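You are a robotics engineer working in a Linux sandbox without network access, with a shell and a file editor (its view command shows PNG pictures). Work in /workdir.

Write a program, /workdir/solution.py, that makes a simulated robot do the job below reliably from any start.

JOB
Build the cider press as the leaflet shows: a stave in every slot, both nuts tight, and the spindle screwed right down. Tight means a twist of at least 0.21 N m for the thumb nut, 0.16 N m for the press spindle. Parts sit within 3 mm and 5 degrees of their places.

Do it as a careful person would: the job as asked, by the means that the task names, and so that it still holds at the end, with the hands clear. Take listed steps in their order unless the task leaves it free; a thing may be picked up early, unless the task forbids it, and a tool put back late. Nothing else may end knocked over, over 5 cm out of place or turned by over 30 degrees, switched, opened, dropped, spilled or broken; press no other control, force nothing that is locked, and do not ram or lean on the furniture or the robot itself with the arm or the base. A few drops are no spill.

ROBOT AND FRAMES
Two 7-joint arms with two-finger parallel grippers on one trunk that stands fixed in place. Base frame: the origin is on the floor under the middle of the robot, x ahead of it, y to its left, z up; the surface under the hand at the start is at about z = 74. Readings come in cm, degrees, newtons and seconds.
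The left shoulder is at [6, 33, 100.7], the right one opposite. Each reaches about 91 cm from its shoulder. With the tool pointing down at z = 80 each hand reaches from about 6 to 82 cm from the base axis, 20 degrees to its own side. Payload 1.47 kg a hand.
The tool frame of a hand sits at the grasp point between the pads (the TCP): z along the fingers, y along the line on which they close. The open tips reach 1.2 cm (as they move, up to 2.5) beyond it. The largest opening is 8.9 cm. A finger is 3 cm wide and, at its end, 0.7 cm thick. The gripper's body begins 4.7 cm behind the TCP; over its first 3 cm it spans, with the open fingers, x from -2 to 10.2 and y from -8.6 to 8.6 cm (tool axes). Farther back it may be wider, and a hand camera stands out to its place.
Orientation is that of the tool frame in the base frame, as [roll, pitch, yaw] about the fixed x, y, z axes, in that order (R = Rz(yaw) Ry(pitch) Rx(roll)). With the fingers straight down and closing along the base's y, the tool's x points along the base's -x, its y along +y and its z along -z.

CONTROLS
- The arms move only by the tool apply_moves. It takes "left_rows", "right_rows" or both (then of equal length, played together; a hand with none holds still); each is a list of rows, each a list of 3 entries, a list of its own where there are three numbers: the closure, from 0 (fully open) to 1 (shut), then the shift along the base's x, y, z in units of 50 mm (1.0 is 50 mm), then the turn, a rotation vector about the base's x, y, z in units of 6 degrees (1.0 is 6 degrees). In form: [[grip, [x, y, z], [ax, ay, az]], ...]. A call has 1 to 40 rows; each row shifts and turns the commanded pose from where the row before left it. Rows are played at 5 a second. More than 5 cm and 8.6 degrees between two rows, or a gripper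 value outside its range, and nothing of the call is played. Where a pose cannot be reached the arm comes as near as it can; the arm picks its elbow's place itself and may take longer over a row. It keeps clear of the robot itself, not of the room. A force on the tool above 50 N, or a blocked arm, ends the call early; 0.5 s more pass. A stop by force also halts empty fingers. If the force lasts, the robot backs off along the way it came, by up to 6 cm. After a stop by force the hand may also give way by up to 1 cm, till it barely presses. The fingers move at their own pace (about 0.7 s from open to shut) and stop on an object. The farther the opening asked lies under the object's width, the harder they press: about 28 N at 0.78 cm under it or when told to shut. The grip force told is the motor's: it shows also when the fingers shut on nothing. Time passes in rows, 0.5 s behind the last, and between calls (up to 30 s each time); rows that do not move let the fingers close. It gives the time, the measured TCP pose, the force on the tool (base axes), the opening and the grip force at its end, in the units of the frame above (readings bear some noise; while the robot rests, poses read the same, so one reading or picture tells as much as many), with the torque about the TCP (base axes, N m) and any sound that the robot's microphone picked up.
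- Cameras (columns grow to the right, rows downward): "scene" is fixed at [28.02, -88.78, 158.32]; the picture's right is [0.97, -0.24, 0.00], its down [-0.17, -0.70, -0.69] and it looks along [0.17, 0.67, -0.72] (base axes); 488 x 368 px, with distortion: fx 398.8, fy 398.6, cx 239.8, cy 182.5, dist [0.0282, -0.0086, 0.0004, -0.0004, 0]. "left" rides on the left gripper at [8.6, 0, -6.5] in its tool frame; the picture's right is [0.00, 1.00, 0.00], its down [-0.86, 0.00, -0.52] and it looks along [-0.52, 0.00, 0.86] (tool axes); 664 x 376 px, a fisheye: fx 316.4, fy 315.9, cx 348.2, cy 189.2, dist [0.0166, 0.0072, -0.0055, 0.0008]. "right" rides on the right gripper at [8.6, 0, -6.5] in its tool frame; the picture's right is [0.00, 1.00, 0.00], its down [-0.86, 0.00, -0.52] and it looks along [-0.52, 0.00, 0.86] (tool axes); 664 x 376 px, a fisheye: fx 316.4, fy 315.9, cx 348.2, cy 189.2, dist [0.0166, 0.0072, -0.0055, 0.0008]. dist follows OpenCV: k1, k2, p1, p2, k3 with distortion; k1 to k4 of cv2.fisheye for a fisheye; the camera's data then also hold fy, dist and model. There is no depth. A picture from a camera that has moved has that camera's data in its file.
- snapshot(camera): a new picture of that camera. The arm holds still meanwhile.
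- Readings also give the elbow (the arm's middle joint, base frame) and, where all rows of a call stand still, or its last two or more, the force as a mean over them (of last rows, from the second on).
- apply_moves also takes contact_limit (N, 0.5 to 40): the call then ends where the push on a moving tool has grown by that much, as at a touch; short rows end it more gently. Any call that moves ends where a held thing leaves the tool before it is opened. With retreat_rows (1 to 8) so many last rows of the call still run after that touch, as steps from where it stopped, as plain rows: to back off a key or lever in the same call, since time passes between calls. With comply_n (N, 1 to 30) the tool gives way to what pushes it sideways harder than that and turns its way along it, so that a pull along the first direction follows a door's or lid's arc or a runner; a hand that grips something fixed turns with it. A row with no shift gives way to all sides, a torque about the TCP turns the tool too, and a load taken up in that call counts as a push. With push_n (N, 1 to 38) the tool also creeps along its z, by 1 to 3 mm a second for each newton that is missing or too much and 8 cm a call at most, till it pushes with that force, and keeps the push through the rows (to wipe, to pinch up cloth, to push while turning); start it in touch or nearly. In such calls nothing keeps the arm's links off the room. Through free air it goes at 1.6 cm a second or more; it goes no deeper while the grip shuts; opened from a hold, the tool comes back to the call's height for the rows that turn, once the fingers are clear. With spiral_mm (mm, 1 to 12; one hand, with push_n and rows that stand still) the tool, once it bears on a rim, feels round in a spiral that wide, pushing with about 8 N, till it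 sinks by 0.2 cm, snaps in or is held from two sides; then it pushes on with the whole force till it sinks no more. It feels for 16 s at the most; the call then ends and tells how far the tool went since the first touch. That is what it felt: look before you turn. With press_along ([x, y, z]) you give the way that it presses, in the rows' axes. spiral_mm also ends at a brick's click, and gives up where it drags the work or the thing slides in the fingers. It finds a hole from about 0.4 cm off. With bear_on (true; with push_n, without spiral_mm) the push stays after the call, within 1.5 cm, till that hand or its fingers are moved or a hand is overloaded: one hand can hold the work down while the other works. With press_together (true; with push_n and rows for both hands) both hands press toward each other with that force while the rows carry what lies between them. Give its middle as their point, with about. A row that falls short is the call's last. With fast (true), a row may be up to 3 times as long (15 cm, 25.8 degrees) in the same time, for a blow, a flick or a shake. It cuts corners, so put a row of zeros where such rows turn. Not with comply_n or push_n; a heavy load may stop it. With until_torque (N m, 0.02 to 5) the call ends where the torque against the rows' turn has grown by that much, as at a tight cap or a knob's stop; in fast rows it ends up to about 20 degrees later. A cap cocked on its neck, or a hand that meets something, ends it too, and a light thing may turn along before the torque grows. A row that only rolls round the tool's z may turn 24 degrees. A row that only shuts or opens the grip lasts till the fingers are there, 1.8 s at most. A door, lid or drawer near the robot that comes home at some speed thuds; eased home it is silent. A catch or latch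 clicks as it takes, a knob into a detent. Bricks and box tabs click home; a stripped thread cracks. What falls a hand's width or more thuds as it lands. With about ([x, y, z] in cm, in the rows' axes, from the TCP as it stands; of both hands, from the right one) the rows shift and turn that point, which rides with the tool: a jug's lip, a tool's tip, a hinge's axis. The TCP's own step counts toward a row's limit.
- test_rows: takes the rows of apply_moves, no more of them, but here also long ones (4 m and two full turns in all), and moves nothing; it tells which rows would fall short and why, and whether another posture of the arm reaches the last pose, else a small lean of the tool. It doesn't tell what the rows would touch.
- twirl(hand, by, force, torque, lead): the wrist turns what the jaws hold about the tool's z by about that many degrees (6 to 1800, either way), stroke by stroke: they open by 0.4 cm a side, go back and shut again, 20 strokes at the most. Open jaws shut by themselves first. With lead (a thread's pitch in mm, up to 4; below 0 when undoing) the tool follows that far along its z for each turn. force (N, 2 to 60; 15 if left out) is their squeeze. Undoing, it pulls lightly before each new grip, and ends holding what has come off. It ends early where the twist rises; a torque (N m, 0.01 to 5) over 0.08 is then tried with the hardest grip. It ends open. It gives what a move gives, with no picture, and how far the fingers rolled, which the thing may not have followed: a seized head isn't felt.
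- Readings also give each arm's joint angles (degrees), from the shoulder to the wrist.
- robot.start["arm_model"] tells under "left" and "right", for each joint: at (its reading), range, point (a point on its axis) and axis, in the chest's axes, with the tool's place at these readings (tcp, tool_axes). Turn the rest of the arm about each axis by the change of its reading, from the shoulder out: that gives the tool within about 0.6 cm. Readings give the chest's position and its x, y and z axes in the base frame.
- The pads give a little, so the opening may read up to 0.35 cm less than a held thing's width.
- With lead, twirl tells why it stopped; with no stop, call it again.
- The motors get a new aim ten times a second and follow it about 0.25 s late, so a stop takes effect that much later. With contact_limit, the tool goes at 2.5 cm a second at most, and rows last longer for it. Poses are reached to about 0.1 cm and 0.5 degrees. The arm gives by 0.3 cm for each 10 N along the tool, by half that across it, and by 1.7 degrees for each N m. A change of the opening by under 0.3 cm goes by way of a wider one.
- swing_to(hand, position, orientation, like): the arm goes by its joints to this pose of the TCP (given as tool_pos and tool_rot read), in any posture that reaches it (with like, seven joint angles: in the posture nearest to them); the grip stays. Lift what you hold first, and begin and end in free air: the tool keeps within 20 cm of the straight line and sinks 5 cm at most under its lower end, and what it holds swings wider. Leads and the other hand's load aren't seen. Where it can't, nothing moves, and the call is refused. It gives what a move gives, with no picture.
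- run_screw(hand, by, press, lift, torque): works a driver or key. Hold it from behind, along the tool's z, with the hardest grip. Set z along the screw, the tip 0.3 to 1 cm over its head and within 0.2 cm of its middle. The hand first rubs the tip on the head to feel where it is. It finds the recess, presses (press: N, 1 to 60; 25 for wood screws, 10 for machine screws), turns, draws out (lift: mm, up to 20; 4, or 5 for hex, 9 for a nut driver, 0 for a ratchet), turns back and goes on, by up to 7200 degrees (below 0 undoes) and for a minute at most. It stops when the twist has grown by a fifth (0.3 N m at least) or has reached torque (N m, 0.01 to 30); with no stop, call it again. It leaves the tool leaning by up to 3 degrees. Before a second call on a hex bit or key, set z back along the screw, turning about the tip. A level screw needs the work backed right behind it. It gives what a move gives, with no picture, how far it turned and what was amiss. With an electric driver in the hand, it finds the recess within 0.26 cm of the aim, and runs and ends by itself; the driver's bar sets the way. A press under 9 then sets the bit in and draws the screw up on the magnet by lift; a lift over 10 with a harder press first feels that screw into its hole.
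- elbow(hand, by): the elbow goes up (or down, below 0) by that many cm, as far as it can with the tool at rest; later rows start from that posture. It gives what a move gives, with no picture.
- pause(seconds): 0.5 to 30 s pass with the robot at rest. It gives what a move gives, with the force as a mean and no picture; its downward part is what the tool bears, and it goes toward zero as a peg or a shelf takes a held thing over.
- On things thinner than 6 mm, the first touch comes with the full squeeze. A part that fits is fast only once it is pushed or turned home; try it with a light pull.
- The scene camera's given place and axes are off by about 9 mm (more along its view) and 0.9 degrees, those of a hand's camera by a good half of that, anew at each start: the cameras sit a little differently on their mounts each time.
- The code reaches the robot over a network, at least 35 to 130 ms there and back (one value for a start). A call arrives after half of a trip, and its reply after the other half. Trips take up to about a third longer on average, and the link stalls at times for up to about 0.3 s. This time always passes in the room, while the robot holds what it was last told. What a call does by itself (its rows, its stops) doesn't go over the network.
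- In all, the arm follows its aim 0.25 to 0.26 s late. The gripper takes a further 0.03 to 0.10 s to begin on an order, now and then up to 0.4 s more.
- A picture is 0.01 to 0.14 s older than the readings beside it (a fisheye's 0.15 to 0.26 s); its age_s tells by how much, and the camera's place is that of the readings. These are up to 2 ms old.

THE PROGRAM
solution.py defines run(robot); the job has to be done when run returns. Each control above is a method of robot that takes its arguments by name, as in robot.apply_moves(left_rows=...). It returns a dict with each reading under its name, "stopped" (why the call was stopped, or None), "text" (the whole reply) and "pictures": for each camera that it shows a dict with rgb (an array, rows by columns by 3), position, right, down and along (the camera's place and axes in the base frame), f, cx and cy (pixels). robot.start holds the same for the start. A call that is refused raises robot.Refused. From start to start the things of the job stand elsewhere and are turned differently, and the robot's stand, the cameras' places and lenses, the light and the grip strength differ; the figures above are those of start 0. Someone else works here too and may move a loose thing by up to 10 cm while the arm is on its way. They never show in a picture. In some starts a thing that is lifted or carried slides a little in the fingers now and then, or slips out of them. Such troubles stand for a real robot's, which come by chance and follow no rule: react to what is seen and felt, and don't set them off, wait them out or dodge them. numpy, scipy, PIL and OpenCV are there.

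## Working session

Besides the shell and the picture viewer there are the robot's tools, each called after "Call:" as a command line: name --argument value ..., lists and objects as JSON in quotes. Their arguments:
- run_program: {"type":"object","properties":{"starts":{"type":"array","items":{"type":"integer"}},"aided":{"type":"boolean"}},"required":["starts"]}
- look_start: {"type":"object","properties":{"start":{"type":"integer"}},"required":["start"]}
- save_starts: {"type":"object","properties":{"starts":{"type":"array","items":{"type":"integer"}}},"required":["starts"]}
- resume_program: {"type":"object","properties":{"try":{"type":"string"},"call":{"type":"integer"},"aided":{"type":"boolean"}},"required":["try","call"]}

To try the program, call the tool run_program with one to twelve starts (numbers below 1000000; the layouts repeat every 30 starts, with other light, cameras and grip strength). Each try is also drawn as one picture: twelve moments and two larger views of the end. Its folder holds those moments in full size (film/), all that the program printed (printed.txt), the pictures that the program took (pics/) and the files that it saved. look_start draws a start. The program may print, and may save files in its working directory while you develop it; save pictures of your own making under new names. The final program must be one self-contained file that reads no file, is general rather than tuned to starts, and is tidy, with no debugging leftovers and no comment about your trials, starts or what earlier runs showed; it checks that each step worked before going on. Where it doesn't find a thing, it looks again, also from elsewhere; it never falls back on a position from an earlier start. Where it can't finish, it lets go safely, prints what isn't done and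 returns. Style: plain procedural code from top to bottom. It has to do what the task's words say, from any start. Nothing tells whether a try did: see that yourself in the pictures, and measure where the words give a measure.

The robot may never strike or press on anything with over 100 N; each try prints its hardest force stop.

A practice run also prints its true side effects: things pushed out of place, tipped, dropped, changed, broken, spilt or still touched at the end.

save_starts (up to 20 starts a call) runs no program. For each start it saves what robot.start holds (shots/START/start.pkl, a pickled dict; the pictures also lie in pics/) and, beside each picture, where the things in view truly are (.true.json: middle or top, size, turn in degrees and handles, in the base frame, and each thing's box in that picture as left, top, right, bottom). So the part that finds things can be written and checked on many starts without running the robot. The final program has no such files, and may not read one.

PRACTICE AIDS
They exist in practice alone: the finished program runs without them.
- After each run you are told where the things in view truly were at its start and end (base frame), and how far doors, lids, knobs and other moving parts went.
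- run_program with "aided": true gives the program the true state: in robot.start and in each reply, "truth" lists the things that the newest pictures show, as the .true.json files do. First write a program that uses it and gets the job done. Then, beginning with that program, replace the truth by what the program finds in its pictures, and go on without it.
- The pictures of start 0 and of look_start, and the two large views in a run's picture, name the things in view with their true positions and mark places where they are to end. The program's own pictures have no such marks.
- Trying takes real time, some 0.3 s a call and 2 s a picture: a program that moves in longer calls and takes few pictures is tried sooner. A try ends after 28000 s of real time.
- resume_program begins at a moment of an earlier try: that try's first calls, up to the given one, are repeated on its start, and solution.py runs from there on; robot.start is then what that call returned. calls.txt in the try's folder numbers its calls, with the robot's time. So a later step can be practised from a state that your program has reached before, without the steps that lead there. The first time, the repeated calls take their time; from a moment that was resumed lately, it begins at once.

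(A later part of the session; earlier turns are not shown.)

```bash
cd /workdir; cat src/25_motion.py src/30_vision.py
```

```text
# ---------------------------------------------------------------- room to move

def height_map(margin, without=()):
    """The height of whatever stands on the table, grown by margin, in cells of a millimetre."""
    heights = np.full((1500, 2000), TABLE, np.float32)
    clouds = [apply(thing['pose'], points) for thing in state['things']
              if not any(thing is other for other in without) for points in thing['model']['clouds']]
    for points in sorted(clouds, key=lambda points: points[:, 2].max()):
        outline = cv2.convexHull(np.round(points[:, 1::-1] * 10 + [1000, 100]).astype(np.int32))
        top = float(points[:, 2].max() + margin)
        cv2.fillConvexPoly(heights, outline, top)
        cv2.polylines(heights, [outline], True, top, max(1, int(20 * margin)))
    return heights


def map_cells(points):
    return tuple(np.clip(points[..., :2] * 10 + [100.5, 1000.5], 0, [1499, 1999]).astype(int).T)


def lift_needed(heights, pose, points):
    """How far points that ride with the pose must rise to be above the map; below 0 if they are."""
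    points = apply(pose, points)
    return (heights[map_cells(points)] - points[:, 2]).max()


@functools.lru_cache(64)
def hand_points(*widths):
    """Points of the fingers and of the rest of the hand at these openings, in the tool frame."""
    fingers = [cloud(solid, .4) for width in widths for solid in finger_solids(width)]
    knuckles = [cloud(solid, 1.) for width in widths for solid in knuckle_solids(width)]
    return np.concatenate(fingers), np.concatenate(knuckles + [cloud(solid, 1.4) for solid in HAND_BODY])


def load_points(part):
    return apply(part['grip'], np.concatenate(part['model']['clouds']))


def forearm_points(hand, tool):
    """Points under the wrist and the forearm at their lowest, in the tool frame."""
    home = apply(inv(tool), shoulder(hand))
    wrist = np.r_[7.6 * home[:2] / np.hypot(*home[:2]), -24.7]
    elbow = (home + wrist) / 2 + tool[2, :3] * (np.sqrt(max(65 ** 2 - ((home - wrist) ** 2).sum(), 0)) / 2 - 5)
    line = wrist + np.linspace(0, .7, 12)[:, None] * (elbow - wrist)
    under = [turn(z=yaw)[:3, 0] * out - UP * drop for yaw in range(0, 360, 60) for out, drop in ((2.5, 6), (5.5, 3))]
    return (line[:, None] + np.array(under) @ tool[:3, :3]).reshape(-1, 3)


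def sweep(hand, start, end, roll):
    """Poses from start to end, turning the way that the wrist's range allows; roll is the wrist's at the start."""
    side = HANDS[hand]
    (lean, yaw), end_lean = lean_and_yaw(start), lean_and_yaw(end)[0]
    yaw += side * 360 * round((roll - side * (yaw - heading(start[:3, 3] - shoulder(hand)))) / 360)
    end_yaw = heading(end[:3, 3] - shoulder(hand)) + side * wrist_roll(hand, end)
    turning = np.hypot(end_yaw - yaw, np.linalg.norm(end_lean - lean))
    count = int(max(np.linalg.norm((end - start)[:3, 3]) / 1.3, turning / 4)) + 2
    return [shift(*(start + (end - start) * t)[:3, 3]) @ turn(*(lean + (end_lean - lean) * t))
            @ pointing_down(yaw + (end_yaw - yaw) * t) for t in np.linspace(0, 1, count)]


def sweeps(hand, start, end, roll):
    """The direct sweep, then some that bend aside over the table, and last one that leads by the middle."""
    direct = sweep(hand, start, end, roll)
    yield direct
    bends = []
    for distance, yaw in itertools.product((8, 16, 26), range(0, 360, 30)):
        place = start[:3, 3] + distance * turn(z=yaw)[:3, 0]
        pose = direct[int(len(direct) * distance / (distance + np.linalg.norm(end[:3, 3] - place) + 1e-6))]
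        swing = heading(place - shoulder(hand)) - heading(pose[:3, 3] - shoulder(hand))
        if on_table(place, 3.):
            bends.append(shift(*place[:2], pose[2, 3]) @ turn(z=swing) @ shift(*-pose[:3, 3]) @ pose)
    for bend in bends + [shift(48, 22 * HANDS[hand], 100) @ pointing_down(180)]:
        yield sweep(hand, start, bend, roll) + sweep(hand, bend, end, wrist_roll(hand, bend))[1:]


def on_table(place, margin):
    """Whether a place lies within the part of the table on which the things stood."""
    low, high = state['table']
    return (place[:2] > low + margin).all() and (place[:2] < high - margin).all()


def arch(hand, poses, heights, points):
    """The poses raised to the lowest arch that clears the map, or None if that is out of reach."""
    levels = [pose[2, 3] + max(lift_needed(heights, pose, np.r_[points, forearm_points(hand, pose)]), 0)
              for pose in poses]
    levels = ndimage.maximum_filter1d(levels, 5)
    levels = np.minimum(np.maximum.accumulate(levels), np.maximum.accumulate(levels[::-1])[::-1])
    raised = [shift(z=level - pose[2, 3]) @ pose for level, pose in zip(levels, poses)]
    return raised if min(spare_reach(hand, pose) for pose in raised) > -.5 else None


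def route(hand, target):
    """Poses that lead to the target, or to the lowest clear pose above it.

    A load is carried low, round things rather than over them where that is not much farther.
    """
    held, start = state['held'].get(hand), tool_pose(hand)
    points = np.concatenate([*hand_points(opening(hand)), *([load_points(held)] if held else [])])
    heights = np.maximum(height_map(TRAVEL_MARGIN, without=[held]), TABLE + 2)
    floor = min(start[2, 3], target[2, 3])
    least, best = np.inf, None
    for poses in sweeps(hand, start, target, state['now'][hand + '_joint angles'][6] + 180):
        if held:
            poses = arch(hand, [shift(z=floor - pose[2, 3]) @ pose for pose in poses], heights, points)
        else:
            poses = arch(hand, poses, heights + 2, points) or arch(hand, poses, heights, points)
        if poses:
            places = np.array(poses)[:, :3, 3]
            cost = np.linalg.norm(np.diff(places[:, :2], axis=0), axis=1) @ (places[1:, 2] - floor + 3)
            if cost < least:
                least, best = cost, poses
            if not held:
                break
    if not best:
        raise Mishap('there is no clear way for the %s hand' % hand)
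    end = shift(z=max(lift_needed(heights, target, np.r_[points, forearm_points(hand, target)]), 0)) @ target
    return best[:-1:2] + [best[-1], end]


# ---------------------------------------------------------------- moving

def call(name, **arguments):
    """Calls the robot, keeps its readings and follows what the hands hold."""
    try:
        reply = getattr(state['robot'], name)(**arguments)
    except state['robot'].Refused as refusal:
        raise Mishap('the robot refused: %s' % refusal)
    state['now'].update(reply)
    for hand, part in list(state['held'].items()):
        part['pose'] = tool_pose(hand) @ part['grip']
        if opening(hand) < .5:
            del state['held'][hand]
            raise Mishap('the %s has slipped out of the fingers' % part['kind'])
    return reply


def tool_pose(hand):
    pose = shift(*state['now'][hand + '_tool_pos'])
    pose[:3, :3] = Rotation.from_euler('xyz', state['now'][hand + '_tool_rot'], degrees=True).as_matrix()
    return pose


def opening(hand):
    return state['now'][hand + '_gripper_width']


def still_rows(hand, count):
    return {hand + '_rows': [[state['closure'][hand], [0, 0, 0], [0, 0, 0]]] * count}


def set_fingers(hand, width):
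    state['closure'][hand] = float(np.clip(1 - width / FULL_OPEN, 0, 1))
    call('apply_moves', **still_rows(hand, 3))


def move(hand, poses, step=1., rest=0, **options):
    """Takes the tool through the poses, step cm a row at most; gives the reason if it was stopped.

    Rows count from the commanded pose, which the tool meets only roughly. So that pose is kept track of, and
    pulled part of the way to each reading.
    """
    rows, last = [], state['aim'].pop(hand, tool_pose(hand))
    for pose in poses:
        way, angle = (pose - last)[:3, 3], rotvec(pose @ inv(last))
        count = int(max(np.linalg.norm(way) / step, np.linalg.norm(angle) / 8.2)) + 1
        rows += [[state['closure'][hand], list(way / count / 5), list(angle / count / 6)]] * count
        last = pose
    rows += still_rows(hand, rest)[hand + '_rows']
    for first in range(0, len(rows), 40):
        stopped = call('apply_moves', **{hand + '_rows': rows[first:first + 40]}, **options)['stopped']
        if stopped:
            dev_note('stopped', stopped[:300] if 'as was asked' not in stopped else '')  # DEV
            return stopped
    error = inv(last) @ tool_pose(hand)
    if np.linalg.norm(error[:3, 3]) < .4:
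        state['aim'][hand] = last @ nudge(.3 * np.r_[error[:3, 3], rotvec(error)])
    return None


def rise(hand, height, **options):
    return move(hand, [shift(z=height) @ state['aim'].get(hand, tool_pose(hand))], **options)


def feel(name, hand, **arguments):
    """A call in which the robot chooses the tool's way itself."""
    state['aim'].pop(hand, None)
    return call(name, **arguments, **(dict(hand=hand) if name == 'twirl' else still_rows(hand, 5)))


def travel(hand, target):
    poses, loaded = route(hand, target), hand in state['held']
    stopped = poses[0][2, 3] > tool_pose(hand)[2, 3] + .3 and move(hand, poses[:1], step=1. if loaded else 2.)
    stopped = stopped or move(hand, poses[1:-1], step=2.7) or move(hand, poses[-1:], step=2., rest=3)
    if stopped:
        raise Mishap('the %s hand was stopped on its way: %s' % (hand, stopped))
    error = inv(poses[-1]) @ tool_pose(hand)
    dev_note('joints', hand, state['now'][hand + '_joint angles'])  # DEV
    if np.linalg.norm(error[:3, 3]) > 1.5 or angle_of(error) > 5:
        dev_note('short', dev_six(poses[-1]), dev_six(error), state['now'][hand + '_joint angles'], [l for l in state['now']['text'].splitlines() if 'reach' in l])  # DEV
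        raise Mishap('the %s hand fell short of its aim' % hand)


def park(hand):
    """Takes the hand aside, and the arm back into the plain posture, out of which it drifts as it works."""
    dev_note('park', hand, state['now'][hand + '_joint angles'])  # DEV
    pose = shift(55, 56 * HANDS[hand], 112) @ pointing_down(205 * HANDS[hand])
    try:
        travel(hand, pose)
    except Mishap:
        if np.linalg.norm((tool_pose(hand) - pose)[:3, 3]) > 12:
            raise
    state['aim'].pop(hand, None)
    state['out'].discard(hand)
    call('swing_to', hand=hand, position=pose[:3, 3].tolist(), like=[-25, 14, 0, 74, 0, 92, 0],
         orientation=Rotation.from_matrix(pose[:3, :3]).as_euler('xyz', degrees=True).tolist())
    dev_note('   parked', state['now'][hand + '_joint angles'])  # DEV


def use(hand):
    """Clears the table of the other hand. An upper arm that has twisted would lose reach, so it is set right."""
    for other in state['out'] - {hand}:
        park(other)
    if abs(state['now'][hand + '_joint angles'][2]) > 35:
        park(hand)
    state['out'].add(hand)

# ---------------------------------------------------------------- seeing

def look(hand):
    """A picture from a hand at rest, with what is needed to measure in it."""
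    picture = call('snapshot', camera=hand)['pictures'][hand]
    view = dict(picture, hand=hand, tool=tool_pose(hand), width=opening(hand))
    dev_keep(view)  # DEV
    return dict(view, tone=16 * np.sqrt(picture['rgb'].astype(np.float32) + 4))


def camera_pose(view):
    return view['tool'] @ state['mount'][view['hand']]


def project(view, points, camera=None):
    """Where points of the base frame appear in a fisheye picture."""
    camera = camera_pose(view) if camera is None else camera
    local = (points - camera[:3, 3]) @ camera[:3, :3]
    off_axis = np.maximum(np.hypot(local[..., 0], local[..., 1]), 1e-9)
    angle = np.minimum(np.arctan2(off_axis, local[..., 2]), 1.4)
    scale = angle * np.polyval([*view['dist'][::-1], 1], angle ** 2) / off_axis
    return local[..., :2] * scale[..., None] * [view['f'], view['fy']] + [view['cx'], view['cy']]


def sample(image, pixels):
    pixels = pixels.astype(np.float32)
    return cv2.remap(image, pixels[..., 0], pixels[..., 1], cv2.INTER_LINEAR)


def clear_pixels(view):
    """1 where the picture shows the room, 0 at its border and behind the fingers."""
    if 'clear' not in view:
        rows, columns = np.indices(view['rgb'].shape[:2])
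        clear = np.pad(np.ones_like(rows[3:-3, 3:-3], np.uint8), 3)
        clear[np.hypot(columns - view['cx'], rows - view['cy']) > 1.02 * view['f']] = 0
        for solid in finger_solids(view['width']) + knuckle_solids(view['width']):
            corners = project(view, apply(view['tool'], cloud(solid, 2.)))
            cv2.fillConvexPoly(clear, cv2.convexHull(np.round(corners).astype(np.int32)), 0)
        view['clear'] = cv2.erode(clear, np.ones((5, 5), np.uint8)).astype(np.float32)
    return view['clear']


def visible_edges(model, eye):
    """Points and directions of the edges and outlines that are seen from eye, all in the thing's frame."""
    points, directions, first, second = model['edges'].transpose(1, 0, 2)
    sight = eye - points
    sight /= np.linalg.norm(sight, axis=1)[:, None]
    facing = np.maximum((sight * first).sum(1), (sight * second).sum(1)) > .12
    points, directions = list(points[facing]), list(directions[facing])
    for solid in model['solids']:
        if 'radius' in solid and not solid['lobes']:
            away = (eye - solid['pose'][:3, 3])[:2]
            if np.hypot(*away) > 1.3 * solid['radius']:
                for side in -1, 1:
                    angle = np.arctan2(away[1], away[0]) + side * np.arccos(solid['radius'] / np.hypot(*away))
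                    foot = solid['pose'][:3, 3] + solid['radius'] * np.array([np.cos(angle), np.sin(angle), 0])
                    heights = np.arange(solid['low'] + .4, solid['high'] - .3, 1.5 * model['spacing'])
                    points += [foot + UP * z for z in heights]
                    directions += [UP] * len(heights)
    points, directions = np.reshape(points, (-1, 3)), np.reshape(directions, (-1, 3))
    sight = eye - points
    sight /= np.linalg.norm(sight, axis=1)[:, None]
    rays = points[:, None] + sight[:, None] * np.arange(.3, 12, .4)[:, None]
    hidden = occupied(rays, [dict(model=model, pose=np.eye(4))]).any(1)
    return points[~hidden], directions[~hidden]


def match_edges(view, model, pose, reach):
    """Looks for the picture's edge within reach pixels of each edge point of the model."""
    points, directions = visible_edges(model, (inv(pose) @ camera_pose(view))[:3, 3])
    pixels = project(view, apply(pose, points))
    along = project(view, apply(pose, points + .01 * directions)) - pixels
    along /= np.maximum(np.linalg.norm(along, axis=1), 1e-9)[:, None]
    shown = sample(clear_pixels(view), np.r_[pixels, [[0, 0]]][None])[0, :-1] > .99
    points, pixels, along = points[shown], pixels[shown], along[shown]
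    normals = along[:, ::-1] * [1, -1]
    if not len(points):
        return points, pixels, normals, np.zeros(0), np.zeros(0, bool)
    steps = np.arange(-reach - 2, reach + 2.01, .25)
    lines = pixels[:, None] + normals[:, None] * steps[:, None]
    profiles = sum(sample(view['tone'], lines + along[:, None] * side) for side in (-1, 0, 1)) / 3
    slope = 4 * np.linalg.norm(ndimage.gaussian_filter1d(profiles, 2.8, axis=1, order=1, mode='nearest'), axis=2)
    peaks = slope * (slope >= ndimage.maximum_filter1d(slope, 3, axis=1))
    best = (peaks * np.exp(-.5 * (steps / reach) ** 2))[:, 8:-8].argmax(1) + 8
    row = np.arange(len(points))
    before, top, after = slope[row, best - 1], slope[row, best], slope[row, best + 1]
    offsets = steps[best] + .25 * np.clip((before - after) / (2 * (before - 2 * top + after) - 1e-9), -1, 1)
    return points, pixels + normals * offsets[:, None], normals, offsets, peaks[row, best] > 5


def pixel_rates(view, points, normals, axes):
    """How fast points move along their normals in the picture as they shift along and turn about axes."""
    moved = project(view, points + .01 * axes[:3, :3].T[:, None]) - project(view, points)
    rates = 100 * (moved * normals).sum(2).T
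    return np.c_[rates, np.radians(np.cross(apply(inv(axes), points), rates))]


def adjust(things, views, freedoms, reaches=(6, 4, 2.5, 1.5, 1.5), axes=None, mounts=False, guesses=None):
    """Moves the things, and with mounts the cameras on their hands, till their edges meet the pictures'.

    A freedom says how far a thing may be off: three shifts and three turns, in its own frame or in axes.
    guesses gives, view by view, where the first thing seems to be.
    """
    scale = np.concatenate([*freedoms, np.tile([.5, .5, .5, .5, .5, .5], 2) * mounts])
    slots = {hand: 6 * (len(things) + k) for k, hand in enumerate(HANDS)}
    total = np.zeros(len(scale))
    for reach in reaches:
        rows, gaps = [], []
        for k, thing in enumerate(things):
            for number, view in enumerate(views):
                start = guesses[number] if guesses and reach == reaches[0] else thing['pose']
                points, pixels, normals, _, seen = match_edges(view, thing['model'], start, reach)
                points, pixels, normals = apply(thing['pose'], points[seen]), pixels[seen], normals[seen]
                row = np.zeros((len(points), len(scale)))
                row[:, 6 * k:6 * k + 6] = pixel_rates(view, points, normals, thing['pose'] if axes is None else axes)
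                if mounts:
                    row[:, slots[view['hand']]:][:, :6] = -pixel_rates(view, points, normals, camera_pose(view))
                rows.append(row * scale)
                gaps.append(((pixels - project(view, points)) * normals).sum(1))
        rows, gaps, step = np.concatenate(rows), np.concatenate(gaps), np.zeros(len(scale))
        for width in np.geomspace(2 * reach, max(.4, reach / 5), 8):
            weighted = rows.T / (1 + ((gaps - rows @ step) / width) ** 2)
            step = np.linalg.solve(weighted @ rows + np.eye(len(scale)), weighted @ gaps - total)
        total += step
        for k, thing in enumerate(things):
            frame = thing['pose'] if axes is None else axes
            thing['pose'] = frame @ nudge((step * scale)[6 * k:]) @ inv(frame) @ thing['pose']
        for hand, slot in slots.items():
            state['mount'][hand] = state['mount'][hand] @ nudge((step * scale)[slot:])


def fit(model, pose, views, freedom, **options):
    """Refines one pose; gives it and how well the pictures bear it out."""
    thing = dict(model=model, pose=pose)
    adjust([thing], views, [freedom], **options)
    return thing['pose'], support(model, thing['pose'], views)


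def best_of(model, poses, views):
    return max(poses, key=lambda pose: support(model, pose, views))


def edge_hits(model, pose, views, known=()):
    """For each edge point of the model that no known thing hides, whether it lies on an edge in the picture."""
    hits = []
    for view in views:
        eye = camera_pose(view)[:3, 3]
        near = max(.9, .06 * view['f'] / np.linalg.norm(eye - pose[:3, 3]))
        points, _, _, offsets, seen = match_edges(view, model, pose, 2 * near)
        rays = eye + (apply(pose, points) - eye)[:, None] * np.linspace(.5, .985, 25)[:, None]
        hits += list((seen & (np.abs(offsets) < near))[~occupied(rays, known).any(1)])
    return np.array(hits)


def support(model, pose, views, known=()):
    hits = edge_hits(model, pose, views, known)
    return hits.sum() / max(len(hits), .2 * len(model['edges']))


def plane(xs, ys, z):
    return np.stack([*np.meshgrid(xs, ys, indexing='ij'), np.full((len(xs), len(ys)), z)], -1).astype(np.float32)


def table_tone(views):
    """The colour of the table top in these pictures: that of the greener half of it."""
    points = plane(np.arange(44., 76.), np.arange(-45., 45.), TABLE)
    tones = np.concatenate([sample(view['tone'], project(view, points))[sample(clear_pixels(view),
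                            project(view, points)) > .99] for view in views])
    green = tones[:, 1] / tones[:, 0]
    return np.median(tones[green > np.median(green)], 0)


def has_tint(tones, hand, tint):
    """Which pixels have the named colour, judged against the table's in the same camera."""
    red, green, blue = np.moveaxis(2 * np.log(np.maximum(tones, 1) / state['table tone'][hand]), -1, 0)
    looks = np.stack([red - green, green - blue, green], -1)
    return ((looks > TINTS[tint][0]) & (looks < TINTS[tint][1])).all(-1)


def from_above(views, xs, ys, z, tint):
    """The level z as the pictures show it: its edges, with their angles doubled, and where it has the tint."""
    points = plane(xs, ys, z)
    edges = colour = count = 0
    for view in views:
        pixels = project(view, points)
        cell = (xs[1] - xs[0]) * view['f'] / max(camera_pose(view)[2, 3] - z, 5.)
        plan = sample(cv2.GaussianBlur(view['tone'], (0, 0), max(.4 * cell, .5)), pixels)
        clear = cv2.erode(sample(clear_pixels(view), pixels), np.ones((3, 3))) > .99
        doubled = ((cv2.Sobel(plan, -1, 0, 1) + 1j * cv2.Sobel(plan, -1, 1, 0)) ** 2).sum(2) / 64
        edges = edges + clear * doubled / (np.abs(doubled) + 10 ** 2)
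        colour = colour + clear * has_tint(plan, view['hand'], tint)
        count = count + clear
    count = np.maximum(count, min(len(views), 2))
    return (edges / count).astype(np.complex64), (colour / count).astype(np.float32)


def candidates(model, views, centre, half):
    """The five likeliest poses of a thing that stands on the table within half of centre, each with a score."""
    points, directions = visible_edges(model, 500 * UP)
    level = np.flatnonzero(np.abs(directions[:, 2]) < .3)
    level = level[np.linspace(0, len(level) - 1, min(len(level), 110)).astype(int)]
    normals = np.exp(-2j * np.radians(heading(directions[level].T) + 90))
    points = np.r_[points[level], model['faces']] + TABLE * UP
    radius = np.hypot(points[:, 0], points[:, 1]).max()
    step = np.clip(radius / 28, .2, .6)
    margin = int(radius / step) + 2
    xs, ys = [c + step * np.arange(-int(h / step) - margin, int(h / step) + margin + 1) for c, h in zip(centre, half)]
    heights = np.round(points[:, 2] / (2 * step)) * 2 * step
    fields = {z: from_above(views, xs, ys, points[heights == z, 2].mean(), model['tint']) for z in set(heights)}
    period = max(model['period'], 1)
    yaws = np.arange(-period / 2, period / 2, np.degrees(1.6 * step / radius))
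    scores = []
    for yaw in yaws:
        cells = np.round(apply(turn(z=yaw), points)[:, :2] / step).astype(int) + margin
        windows = [np.s_[i:i + len(xs) - 2 * margin, j:j + len(ys) - 2 * margin] for i, j in cells]
        turned = (normals * np.exp(-2j * np.radians(yaw))).astype(np.complex64)
        edges = sum((fields[z][0][window] * normal).real for z, window, normal in zip(heights, windows, turned))
        colour = sum(fields[z][1][window] for z, window in list(zip(heights, windows))[len(level):])
        scores.append(edges / len(level) * (.1 + colour / len(model['faces'])))
    best, turned = np.max(scores, 0), np.argmax(scores, 0)
    peaks = np.argwhere(best == ndimage.maximum_filter(best, int(2.5 / step)))
    peaks = sorted(peaks.tolist(), key=lambda cell: -best[tuple(cell)])[:5]
    return [(best[i, j], shift(xs[i + margin], ys[j + margin], TABLE) @ turn(z=yaws[turned[i, j]])) for i, j in peaks]
```

```bash
cd /workdir; cat src/35_hunt.py src/40_survey.py
```

```text
# ---------------------------------------------------------------- seeing a part that lies anyhow

def fresh_clues(view, tint, known):
    """A picture's edges (angles doubled) and its pixels of the tint, less what known things or the floor explain."""
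    tone = cv2.GaussianBlur(view['tone'], (0, 0), .7)
    lines, cover = np.ones_like(clear_pixels(view)), np.full_like(clear_pixels(view), .5)
    table = cv2.erode(has_tint(tone, view['hand'], 'table') * clear_pixels(view), np.ones((7, 7)))
    if table.any():
        cv2.fillConvexPoly(cover, cv2.convexHull(cv2.findNonZero(table)), 1)
    for thing in known:
        points, directions = visible_edges(thing['model'], (inv(thing['pose']) @ camera_pose(view))[:3, 3])
        ends = points[:, None] + directions[:, None] * thing['model']['spacing'] * [[-.7], [.7]]
        cv2.polylines(lines, np.round(project(view, apply(thing['pose'], ends))).astype(np.int32), False, 0, 3)
        for points in thing['model']['clouds'] if thing['model']['tint'] == tint else []:
            outline = cv2.convexHull(np.round(project(view, apply(thing['pose'], points))).astype(np.int32))
            cv2.fillConvexPoly(cover, outline, .6)
    doubled = ((cv2.Sobel(tone, -1, 1, 0) + 1j * cv2.Sobel(tone, -1, 0, 1)) ** 2).sum(2) / 64
    edges = lines * doubled / (np.abs(doubled) + 10 ** 2)
    colour = cover * has_tint(tone, view['hand'], tint)
    return (np.dstack([edges.real, edges.imag, colour]) * clear_pixels(view)[..., None]).astype(np.float32)


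def likeness(poses, edges, body, views, clues):
    """Scores many poses at once by the clues along these edges and at these points inside the part."""
    turns, places, count = poses[:, :3, :3], poses[:, None, :3, 3], len(edges)
    points = np.r_[edges[:, 0], edges[:, 0] + .05 * edges[:, 1], body] @ turns.transpose(0, 2, 1) + places
    sharp = shown = colour = 0
    for view, clue in zip(views, clues):
        eyes = ((camera_pose(view)[:3, 3] - places) @ turns)[:, 0]
        facing = np.maximum(*[eyes @ edges[:, face].T - (edges[:, 0] * edges[:, face]).sum(1) for face in (2, 3)]) > 2
        pixels = project(view, points)
        found = sample(clue, pixels)
        along = (pixels[:, count:2 * count] - pixels[:, :count]) @ [1, 1j]
        across = -along ** 2 / (np.abs(along) ** 2 + 1e-9)
        sharp += (facing * (found[:, :count, 0] * across.real + found[:, :count, 1] * across.imag)).sum(1)
        shown += facing.sum(1)
        colour += found[:, 2 * count:, 2].mean(1) / len(views)
    return (.03 + sharp / np.maximum(shown, 1)) * colour ** 2


def many_poses(turns, places):
    poses = np.tile(np.eye(4), (len(turns), 1, 1))
    poses[:, :3, :3], poses[:, :3, 3] = turns.as_matrix(), places
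    return poses


def scatter(body, views, clues, known, centre, half):
    """Many poses that put the body on free places where the pictures have its tint; half of them lie square."""
    random, count = state['random'], 30000
    spots = random.uniform([*(centre[:2] - half), TABLE], [*(centre[:2] + half), TABLE + 23], (600, 1000, 3))
    votes = sum(sample(clue[..., 2], project(view, spots)) for view, clue in zip(views, clues)).ravel()
    best = np.argsort(-votes)[:count]
    spots = spots.reshape(-1, 3)[best]
    weights = ~occupied(spots, known) * votes[best].astype(float) ** 6 + 1e-9
    angles = random.uniform(-180, 180, (count, 3))
    angles[::2, :2] = 90 * np.round(angles[::2, :2] / 90)
    turns = Rotation.from_euler('zyz', angles, degrees=True)
    places = random.choice(spots, count, p=weights / weights.sum())
    return many_poses(turns, places - turns.apply(random.choice(body, count)))


def hunt(model, views, known, centre, half):
    """The likeliest poses of a part that lies anyhow within half of centre: the best of many are bred on."""
    random = state['random']
    clues = [fresh_clues(view, model['tint'], known) for view in views]
    body = random.uniform(model['edges'][:, 0].min(0), model['edges'][:, 0].max(0), (1000, 3))
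    body = body[occupied(body, [dict(model=model, pose=np.eye(4))])][:16] - model['middle']
    edges = random.permutation(model['edges'])[:48]
    edges[:, 0] -= model['middle']
    lever = np.sqrt(edges[:, 0].var(0).sum() - edges[:, 0].var(0))
    poses, kin = scatter(body, views, clues, known, centre, half), 1
    for keep, blur in (600, 5), (300, 4), (150, 3), (100, 2.5), (60, 2), (40, 1.5), (30, 1.5), (20, 1), (12, 1), (5, 1):
        poses[:, 2, 3] = np.maximum(poses[:, 2, 3], TABLE - (poses[:, 2, :3] @ edges[:, 0].T).min(1))
        blurred = [cv2.GaussianBlur(clue, (0, 0), blur) for clue in clues]
        scores = np.concatenate([likeness(some, edges, body, views, blurred) for some in np.array_split(poses, 15)])
        best = np.arange(0, len(poses), kin) + scores.reshape(-1, kin).argmax(1)
        best = best[np.argsort(-scores[best])[:keep]]
        winners, kin = poses[best], 24
        noise = (random.normal(size=(keep, kin, 6)) * np.linspace(0, blur / 9, kin)[:, None]).reshape(-1, 6)
        poses = np.repeat(winners, kin, 0) @ many_poses(Rotation.from_rotvec(noise[:, 3:] / lever), noise[:, :3])
    dev_note('hunt scores', scores[best])  # DEV
    return [pose @ shift(*-model['middle']) for pose in winners[scores[best] > .07]
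            if occupied(apply(pose, body), known).mean() < .5]


# ---------------------------------------------------------------- finding things

INVENTORY = ['leaflet', 'rack', 'rack', 'beam', 'hoop', 'plate', 'spindle', 'spacer', 'thrust block', 'nut', 'nut']


def add_thing(kind, pose, **more):
    thing = dict(kind=kind, model=SHAPES[kind], pose=pose, status='standing', **more)
    state['things'].append(thing)
    return thing


def flat_freedom(model, shifted=1., turned=3.):
    return [shifted, shifted, 0, 0, 0, turned if model['period'] else 0]


def find(model, views, centre=(58, -5), half=(42, 68), own=(), expected=None):
    """The pose of a thing in the pictures, at a place that no other known thing takes; None if there is none."""
    taken = [thing for thing in state['things'] if not any(thing is other for other in own)]
    likely = [pose for score, pose in candidates(model, views, centre, half) if score > .2]
    best, found = .5, None
    for pose in likely if expected is None else [expected, *likely]:
        if occupied(apply(pose, model['faces'] - .7 * UP), taken).mean() > .25:
            continue
        pose, borne = fit(model, pose, views, flat_freedom(model), axes=shift(*pose[:3, 3]), reaches=(6, 4, 2.5, 1.5))
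        dev_note('  candidate', round(borne, 2), dev_six(pose))  # DEV
        if borne > best + .02:
            best, found = borne, pose
    return found


def overview(turn_number=0):
    """Pictures of the whole table from both hands; each further turn takes them from other places."""
    views = []
    for hand in sorted(HANDS, key=lambda hand: hand not in state['out']):
        use(hand)
        set_fingers(hand, 0)
        for x, y in (44, 40), (67, 38), (65, 10), (44, 10):
            x, y = x - 5 * (turn_number % 2), y + 7 * min(turn_number, 1) * (-1) ** turn_number
            travel(hand, shift(x, y * HANDS[hand], 112) @ pointing_down(180 - 10 * HANDS[hand], -28))
            views.append(look(hand))
    return views


def find_base(views):
    """Finds the base by its slots, and sets the cameras' mounts roughly right on it."""
    deck = dict(model=SHAPES['deck'], pose=candidates(SHAPES['deck'], views, (58, 0), (32, 35))[0][1])
    guesses = [find(deck['model'], [view], deck['pose'][:2, 3], (2.5, 2.5)) for view in views]
    showing = [view for view, guess in zip(views, guesses) if guess is not None]
    if {view['hand'] for view in showing} != set(HANDS):
        return None
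    guesses = [guess @ turn(z=30 * round(rotvec(inv(guess) @ deck['pose'])[2] / 30))
               for guess in guesses if guess is not None]
    adjust([deck], showing, [flat_freedom(deck['model'])], (2.5, 4, 3, 2, 1.5), mounts=True, guesses=guesses)
    poses = [deck['pose'] @ turn(z=yaw) for yaw in range(-90, 90, 30)]
    return add_thing('base', best_of(SHAPES['base'], poses, views))


def find_leaflet(views):
    """The leaflet's foot shows where it stands; sliding the model along that finds its ends."""
    model = SHAPES['leaflet']
    score, foot = candidates(model, views, (80, 0), (25, 25))[0]
    foot = fit(model, foot, views, flat_freedom(model))[0]
    return best_of(model, [foot @ shift(y=y) for y in np.arange(-12, 12, .3)], views) if score > .4 else None


def views_round(hand, centre, nearest):
    """Pictures of a point from all round, from nearest cm away or as little more as there is room."""
    use(hand)
    set_fingers(hand, 0)
    heights, points = height_map(2.), np.concatenate(hand_points(0))
    outward, rolls = heading(centre - shoulder(hand)), (50, 115, 180, 245, 310)
    views = []
    for roll in rolls[::-1] if wrist_roll(hand, tool_pose(hand)) > 180 else rolls:
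        yaw = outward + HANDS[hand] * roll
        for lean, distance, pitch in itertools.product((0, 20, 40), nearest + np.arange(0, 13, 4), (0, -15, 15, -30)):
            tool = turn(*lean * turn(z=outward)[:3, :3] @ [0, -1, 0]) @ pointing_down(yaw, pitch)
            tool = shift(*(centre - apply(tool @ CAMERA_MOUNT, [0, -.15 * distance, distance]))) @ tool
            if spare_reach(hand, tool) > 1 and lift_needed(heights, tool, points) < 0:
                with contextlib.suppress(Mishap):
                    travel(hand, tool)
                    views.append(look(hand))
                break
    return views


def survey():
    """Finds everything on the table and calibrates both hand cameras on it."""
    missing = list(INVENTORY)
    for turn_number in range(3):
        views = overview(turn_number)
        state['table tone'] = {hand: table_tone([view for view in views if view['hand'] == hand]) for hand in HANDS}
        state['base'] = state['base'] or find_base(views)
        if state['base']:
            for kind in list(missing):
                dev_note('find', kind)  # DEV
                pose = find_leaflet(views) if kind == 'leaflet' else find(SHAPES[kind], views)
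                if pose is not None:
                    add_thing(kind, pose)
                    missing.remove(kind)
            if not missing:
                break
    else:
        raise Trouble('not found: ' + (', '.join(missing) if state['base'] else 'the base'))
    holder = find(SHAPES['holder'], views)
    if holder is not None:
        add_thing('holder', holder)
    for hand in sorted(HANDS, key=lambda hand: hand not in state['out']):
        views += views_round(hand, apply(state['base']['pose'], [0, 0, DECK]), 19)
    marks = [thing for thing in state['things'] if thing['kind'] not in ('arm base', 'leaflet')]
    adjust(marks, views, [flat_freedom(thing['model']) for thing in marks], (6, 4, 3, 2, 1.5, 1.5), mounts=True)
    dev_note('mounts', [np.r_[(inv(CAMERA_MOUNT) @ m)[:3, 3], rotvec(inv(CAMERA_MOUNT) @ m)] for m in state['mount'].values()])  # DEV
    dev_note('things', [(t['kind'], np.r_[t['pose'][:2, 3], rotvec(t['pose'])[2]], round(support(t['model'], t['pose'], views), 2)) for t in state['things'][2:]])  # DEV
    if support(SHAPES['base'], state['base']['pose'], views) < .6:
        raise Trouble('the pictures of the base do not agree')
    places = np.concatenate([apply(thing['pose'], thing['model']['edges'][:, 0])[:, :2] for thing in marks])
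    state['table'] = places.min(0), places.max(0)
    for rack in [thing for thing in marks if thing['kind'] == 'rack']:
        rack['model'] = rack_shape([])
        for at in RACK_PLACES:
            add_thing('stave', rack['pose'] @ shift(*at, 1.), rack=rack, at=at)
```

```bash
cd /workdir; cat src/50_plan.py
```

```text
# ---------------------------------------------------------------- choosing grips

# width: between the pads; band: the heights on the part that they may hold; spots: where, in its plan;
# step: the turn from one equal grip to the next; lead: how far it slides into its place.
PARTS = {
    'plate': dict(width=1.59, band=(3.3, 6.1), spots=[(0, 0)], step=15, lead=0.),
    'spacer': dict(width=4.8, band=(.8, 3.), spots=[(0, 0)], step=15, lead=4.7),
    'thrust block': dict(width=3.75, band=(.8, 2.7), spots=[(0, 0)], step=15, lead=1.7),
    'stave': dict(width=1., band=(7.6, 9.6), spots=[(0, 0)], step=180, lead=1.8),
    'hoop': dict(width=1.81, band=(.6, 2.05), spots=[(0, 6.3), (0, -6.3)], step=30, lead=1.05),
    'beam': dict(width=3.6, band=(.6, 2.2), spots=[(0, 0), (3.5, 0)], step=180, lead=3.6),
    'nut': dict(width=2.9, band=(.35, 1.6), spots=[(0, 0)], step=15, lead=.6),
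    'spindle': dict(width=4.86, band=(6., 7.7), spots=[(0, 0)], step=60, lead=3.4),
}
# For a part that has tipped over: the width, the grip's turns about the part's z, y and z again, places on the
# part's axis, and the band of heights over such a place.
TIPPED_GRIPS = {
    'spacer': [(4.8, (0, 90, 0), (1.4, 1.8), (-1.28, 1.5)), (3.02, (0, 90, 90), (1.51,), (-1.28, 1.5))],
    'thrust block': [(3.75, (0, 90, 0), (1.4, 1.8), (-1.28, 1.5)), (3.2, (0, 90, 90), (1.6,), (-1.1, 1.5)),
                     (3.75, (0, 180, 0), (2.7,), (.5, 2.7))],
    'stave': [(2.36, (90, 90, 0), (8.1, 6.5, 4.8), (-.33, .48)), (1., (0, 90, 0), (8.1, 6.5, 4.8), (-.6, 1.18))],
    'beam': [(2.6, (90, 90, 90), (1.3,), (-1., 1.6)), (3.6, (0, 180, 0), (2.2,), (.3, 2.2))],
    'nut': [(2.9, (0, 90, 0), (1.2, 1.45), (-1.15, 1.5)), (1.6, (0, 90, 90), (.8,), (-1., 1.5)),
            (2.9, (0, 180, 0), (1.6,), (.2, 1.85))],
    'spindle': [(5.38, (30, 90, 0), (6.4,), (-1.28, 1.5)), (1.15, (30, 90, 0), (3.2, 2.), (-.5, 1.)),
                (4.86, (0, 180, 0), (7.7,), (.2, 1.4))],
}
REVERSIBLE = 'stave', 'spacer'
PITCHES = 0, -10, 10, -20, 20, -28, 28, -36, 36, -45, -57
HOVER = 7.
WIDE_GAP = 1.6
NARROW_GAP = .8


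def grip_pose(width, band, pitch):
    """The tool's pose over the origin, with the lowest corner of the pads at the foot of the band."""
    (low, high), side, angle = band, 1 if pitch > 0 else -1, np.radians(abs(pitch))
    aside = min(1.5 * np.cos(angle), (high - low) / 3 / max(np.tan(angle), 1e-6))
    return shift(-side * aside, 0, low) @ pointing_down(0, pitch) @ shift(-1.5 * side, 0, -fingertip(width))


def top_grips(kind):
    """Grips from above on an upright part: the width, the tool's pose in the part's frame, and a cost."""
    width, band = PARTS[kind]['width'], PARTS[kind]['band']
    return [(width, shift(*spot) @ grip_pose(width, band, pitch), abs(spot[0]) + .3 * bool(pitch) - .01 * pitch)
            for spot in PARTS[kind]['spots'] for pitch in PITCHES]


@functools.lru_cache(None)
def all_grips(kind):
    """Those too for a part that has tipped over, less any in which the hand would meet the part."""
    grips = [(width, turn(z=yaw) @ shift(z=place) @ turn(y=side) @ turn(z=spin) @ grip_pose(width, band, pitch),
              .3 * rank) for width, (yaw, tip, spin), places, band in TIPPED_GRIPS.get(kind, [])
             for rank, place in enumerate(places) for side in {tip, 360 - tip} for pitch in PITCHES]
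    part = [dict(model=SHAPES[kind], pose=np.eye(4))]
    return top_grips(kind) + [grip for grip in grips
                              if not occupied(apply(grip[1], np.concatenate(hand_points(grip[0] + .3))), part).any()]


def alike(kind, pose, flips=False):
    """The poses that are the same as this one for such a part."""
    poses = [pose @ turn(z=yaw) for yaw in range(0, 360, PARTS[kind]['step'])]
    return poses + [pose @ upside_down(SHAPES[kind]) for pose in poses if flips and kind in REVERSIBLE]


def surroundings(ignored):
    """Maps to check a hand against: each with whether it is for the fingers, and the cost of reaching into it."""
    return [(height_map(margin, ignored if fingers else []), fingers, cost) for margin, fingers, cost in (
        (.05, True, np.inf), (.5, False, np.inf), (.5, True, 1.), (1.1, False, 1.5), (2., False, .5))]


def pose_cost(hand, tool, widths, maps, lift):
    """How awkward a pose is that the tool comes down to from lift above; infinite if it cannot be taken."""
    lean = np.degrees(np.arccos(np.clip(-tool[2, 2], -1, 1)))
    if lean > 65 or abs(tool[2, 1]) > .35:
        return np.inf
    reach = min(spare_reach(hand, tool), spare_reach(hand, shift(z=lift) @ tool))
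    roll = abs(wrist_roll(hand, tool) - 180)
    if reach < -.3 or roll > 160 - max(lean - 25, 0) or lift_needed(maps[-1][0], tool, forearm_points(hand, tool)) > 0:
        return np.inf
    cost = max(3 - reach, 0) ** 2 / 3 + (roll / 170) ** 4 + (lean / 31) ** 2 + 20 * tool[2, 1] ** 2
    for heights, fingers, penalty in maps:
        if cost < np.inf and lift_needed(heights, tool, hand_points(*widths)[not fingers]) > 0:
            cost += penalty
    return cost


def best_pose(hand, poses, grip, gap, maps, lift):
    """Which of a part's poses suits the hand best with this grip, after its cost."""
    width, tool, _ = grip
    costs = [pose_cost(hand, pose @ tool, (width, width + gap), maps, lift) for pose in poses]
    return min(costs), poses[np.argmin(costs)]


def suits(hand, poses, grip, maps):
    """Whether the hand can take this grip with ease in one of a part's poses."""
    width, tool, _ = grip
    return any(pose_cost(hand, pose @ tool, (width, width + WIDE_GAP), maps, HOVER) < 6 for pose in poses)


def plan(parts, grips, goals, lead, gap=WIDE_GAP, skew=0):
    """The best choice of part, hand and grip to bring one of the parts to one of the goals; None if there is none.

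    With a skew the fingers come down askew, and turn the part as they shut.
    """
    kind, starts = parts[0]['kind'], []
    for part in parts:
        maps, poses = surroundings([part]), alike(kind, part['pose'] @ turn(z=skew), flips=True)
        for hand, (number, grip) in itertools.product(HANDS, enumerate(grips)):
            cost, start = best_pose(hand, poses, grip, gap, maps, HOVER)
            cost += grip[2] + .4 * (hand not in state['out']) + .02 * np.linalg.norm((start - goals[0])[:3, 3])
            cost += 3 * sum(np.abs(start @ grip[1] - failed)[:3, :3].max() < .1 for failed in part.get('failed', []))
            starts.append((cost, hand, number, part, start))
    staves = [thing for thing in state['things'] if thing['kind'] == 'stave' and kind == 'hoop']
    maps, ends, least, best = surroundings(parts + staves), {}, np.inf, None
    for cost, hand, number, part, start in sorted(starts, key=lambda start: start[0]):
        if cost < least:
            if (hand, number) not in ends:
                ends[hand, number] = best_pose(hand, goals, grips[number], NARROW_GAP, maps,
                                               11. if kind == 'stave' else lead + 2)
            if cost + ends[hand, number][0] < least:
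                least = cost + ends[hand, number][0]
                best = dict(part=part, hand=hand, width=grips[number][0], tool=grips[number][1], gap=gap, lead=lead,
                            turned=inv(part['pose']) @ start, goal=ends[hand, number][1])
                best['cost'] = least  # DEV
    return best


def with_room(part, poses, margin):
    """Those of the poses in which the part would be margin away from everything else."""
    heights, points = height_map(margin, [part]), np.concatenate(part['model']['clouds'])
    return [pose for pose in poses if lift_needed(heights, pose, points) < .5]


def free_places(part):
    """For each hand, the three roomiest places of the table in its reach, near the part and the press."""
    room = cv2.distanceTransform((height_map(0., [part]) <= TABLE).astype(np.uint8), cv2.DIST_L2, 5) / 10
    between = (part['pose'] + state['base']['pose'])[:3, 3] / 2
    places = sorted(plane(np.arange(20, 90, 2), np.arange(-50, 51, 2), TABLE).reshape(-1, 3),
                    key=lambda place: .1 * np.linalg.norm(place - between) - min(room[map_cells(place)], 11))
    chosen = []
    for (hand, count), place in itertools.product(zip(HANDS, (3, 6)), places):
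        if (len(chosen) < count and on_table(place, 5.) and 35 < np.hypot(*(place - shoulder(hand))[:2]) < 68
                and all(np.linalg.norm(place - other) > 8 for other in chosen)):
            chosen.append(place)
    return chosen


def handy(part, poses, aims):
    """Those of the poses from which a hand could well bring the part to one of the aims."""
    kind, maps = part['kind'], surroundings([part])
    ways = [(hand, grip) for hand in HANDS for grip in all_grips(kind) if suits(hand, aims, grip, maps)]
    return [pose for pose in poses
            if any(suits(hand, alike(kind, pose, flips=True), grip, maps) for hand, grip in ways)]


def free_poses(part):
    """Lists of poses for the part at free places: upright, half-way up if it is overturned, and tilted as it is.

    Tilted poses from which an earlier list can be reached come first. The spindle is not stood on its tip.
    """
    kind, model, tilts = part['kind'], part['model'], [part['pose']]
    if part['pose'][2, 2] < .2 and kind not in REVERSIBLE:
        tilts.insert(0, turn(y=90))
    places = [shift(*place) @ turn(z=yaw) for place in free_places(part) for yaw in range(0, 360, 20)]
    if kind == 'spindle':
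        aims = alike(kind, state['base']['pose'] @ shift(z=SPINDLE_START))
    else:
        aims = with_room(part, places, 2.)
        yield aims
    anywhere = []
    for tilt in tilts:
        tilt = shift(*-apply(tilt, model['middle'])[:2], -apply(tilt, model['edges'][:, 0])[:, 2].min()) @ tilt
        poses = with_room(part, [place @ tilt for place in places[::2]], 3.)
        good = [pose for place in handy(part, poses, aims) for pose in alike(kind, place, flips=True)]
        yield good
        aims = aims + good
        anywhere.append([pose for place in poses for pose in alike(kind, place, flips=True)])
    yield from anywhere


def plan_stopover(part):
    """A way to set a part that lies awkwardly down at a free place, from where it can be taken as usual."""
    kind = part['kind']
    tries = [(WIDE_GAP, 0), (NARROW_GAP, 0)]
    for skew in 25, -25, 40, -40:
        if kind == 'stave':
            tries.append((2., skew))
        swept = [part['pose'] @ turn(z=yaw) for yaw in np.linspace(0, skew, 8)]
        if kind == 'beam' and len(with_room(part, swept, 1.)) == len(swept):
            tries.append((FULL_OPEN - PARTS[kind]['width'], skew))
    for goals in filter(None, free_poses(part)):
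        for gap, skew in tries:
            choice = plan([part], all_grips(kind), goals, 0., gap, skew)
            if choice:
                return choice
    return None


def choose(parts, goal):
    """The next carry towards the goal. Parts that have gone astray come first, as they may lie in the way."""
    kind = parts[0]['kind']
    grips = all_grips(kind) if kind == 'spindle' else top_grips(kind)
    for group in filter(None, ([part for part in parts if part['status'] == 'astray'], parts)):
        direct = group, grips, alike(kind, goal), PARTS[kind]['lead']
        choice = plan(*direct) or plan(*direct, NARROW_GAP) or next(filter(None, map(plan_stopover, group)), None)
        if choice:
            return choice
    others = [thing for thing in state['things'] if thing['status'] == 'astray' and thing['kind'] != kind]
    choice = next(filter(None, map(plan_stopover, others)), None)
    if not choice:
        raise Trouble('no hand can bring the %s to its place' % kind)
    return choice
```

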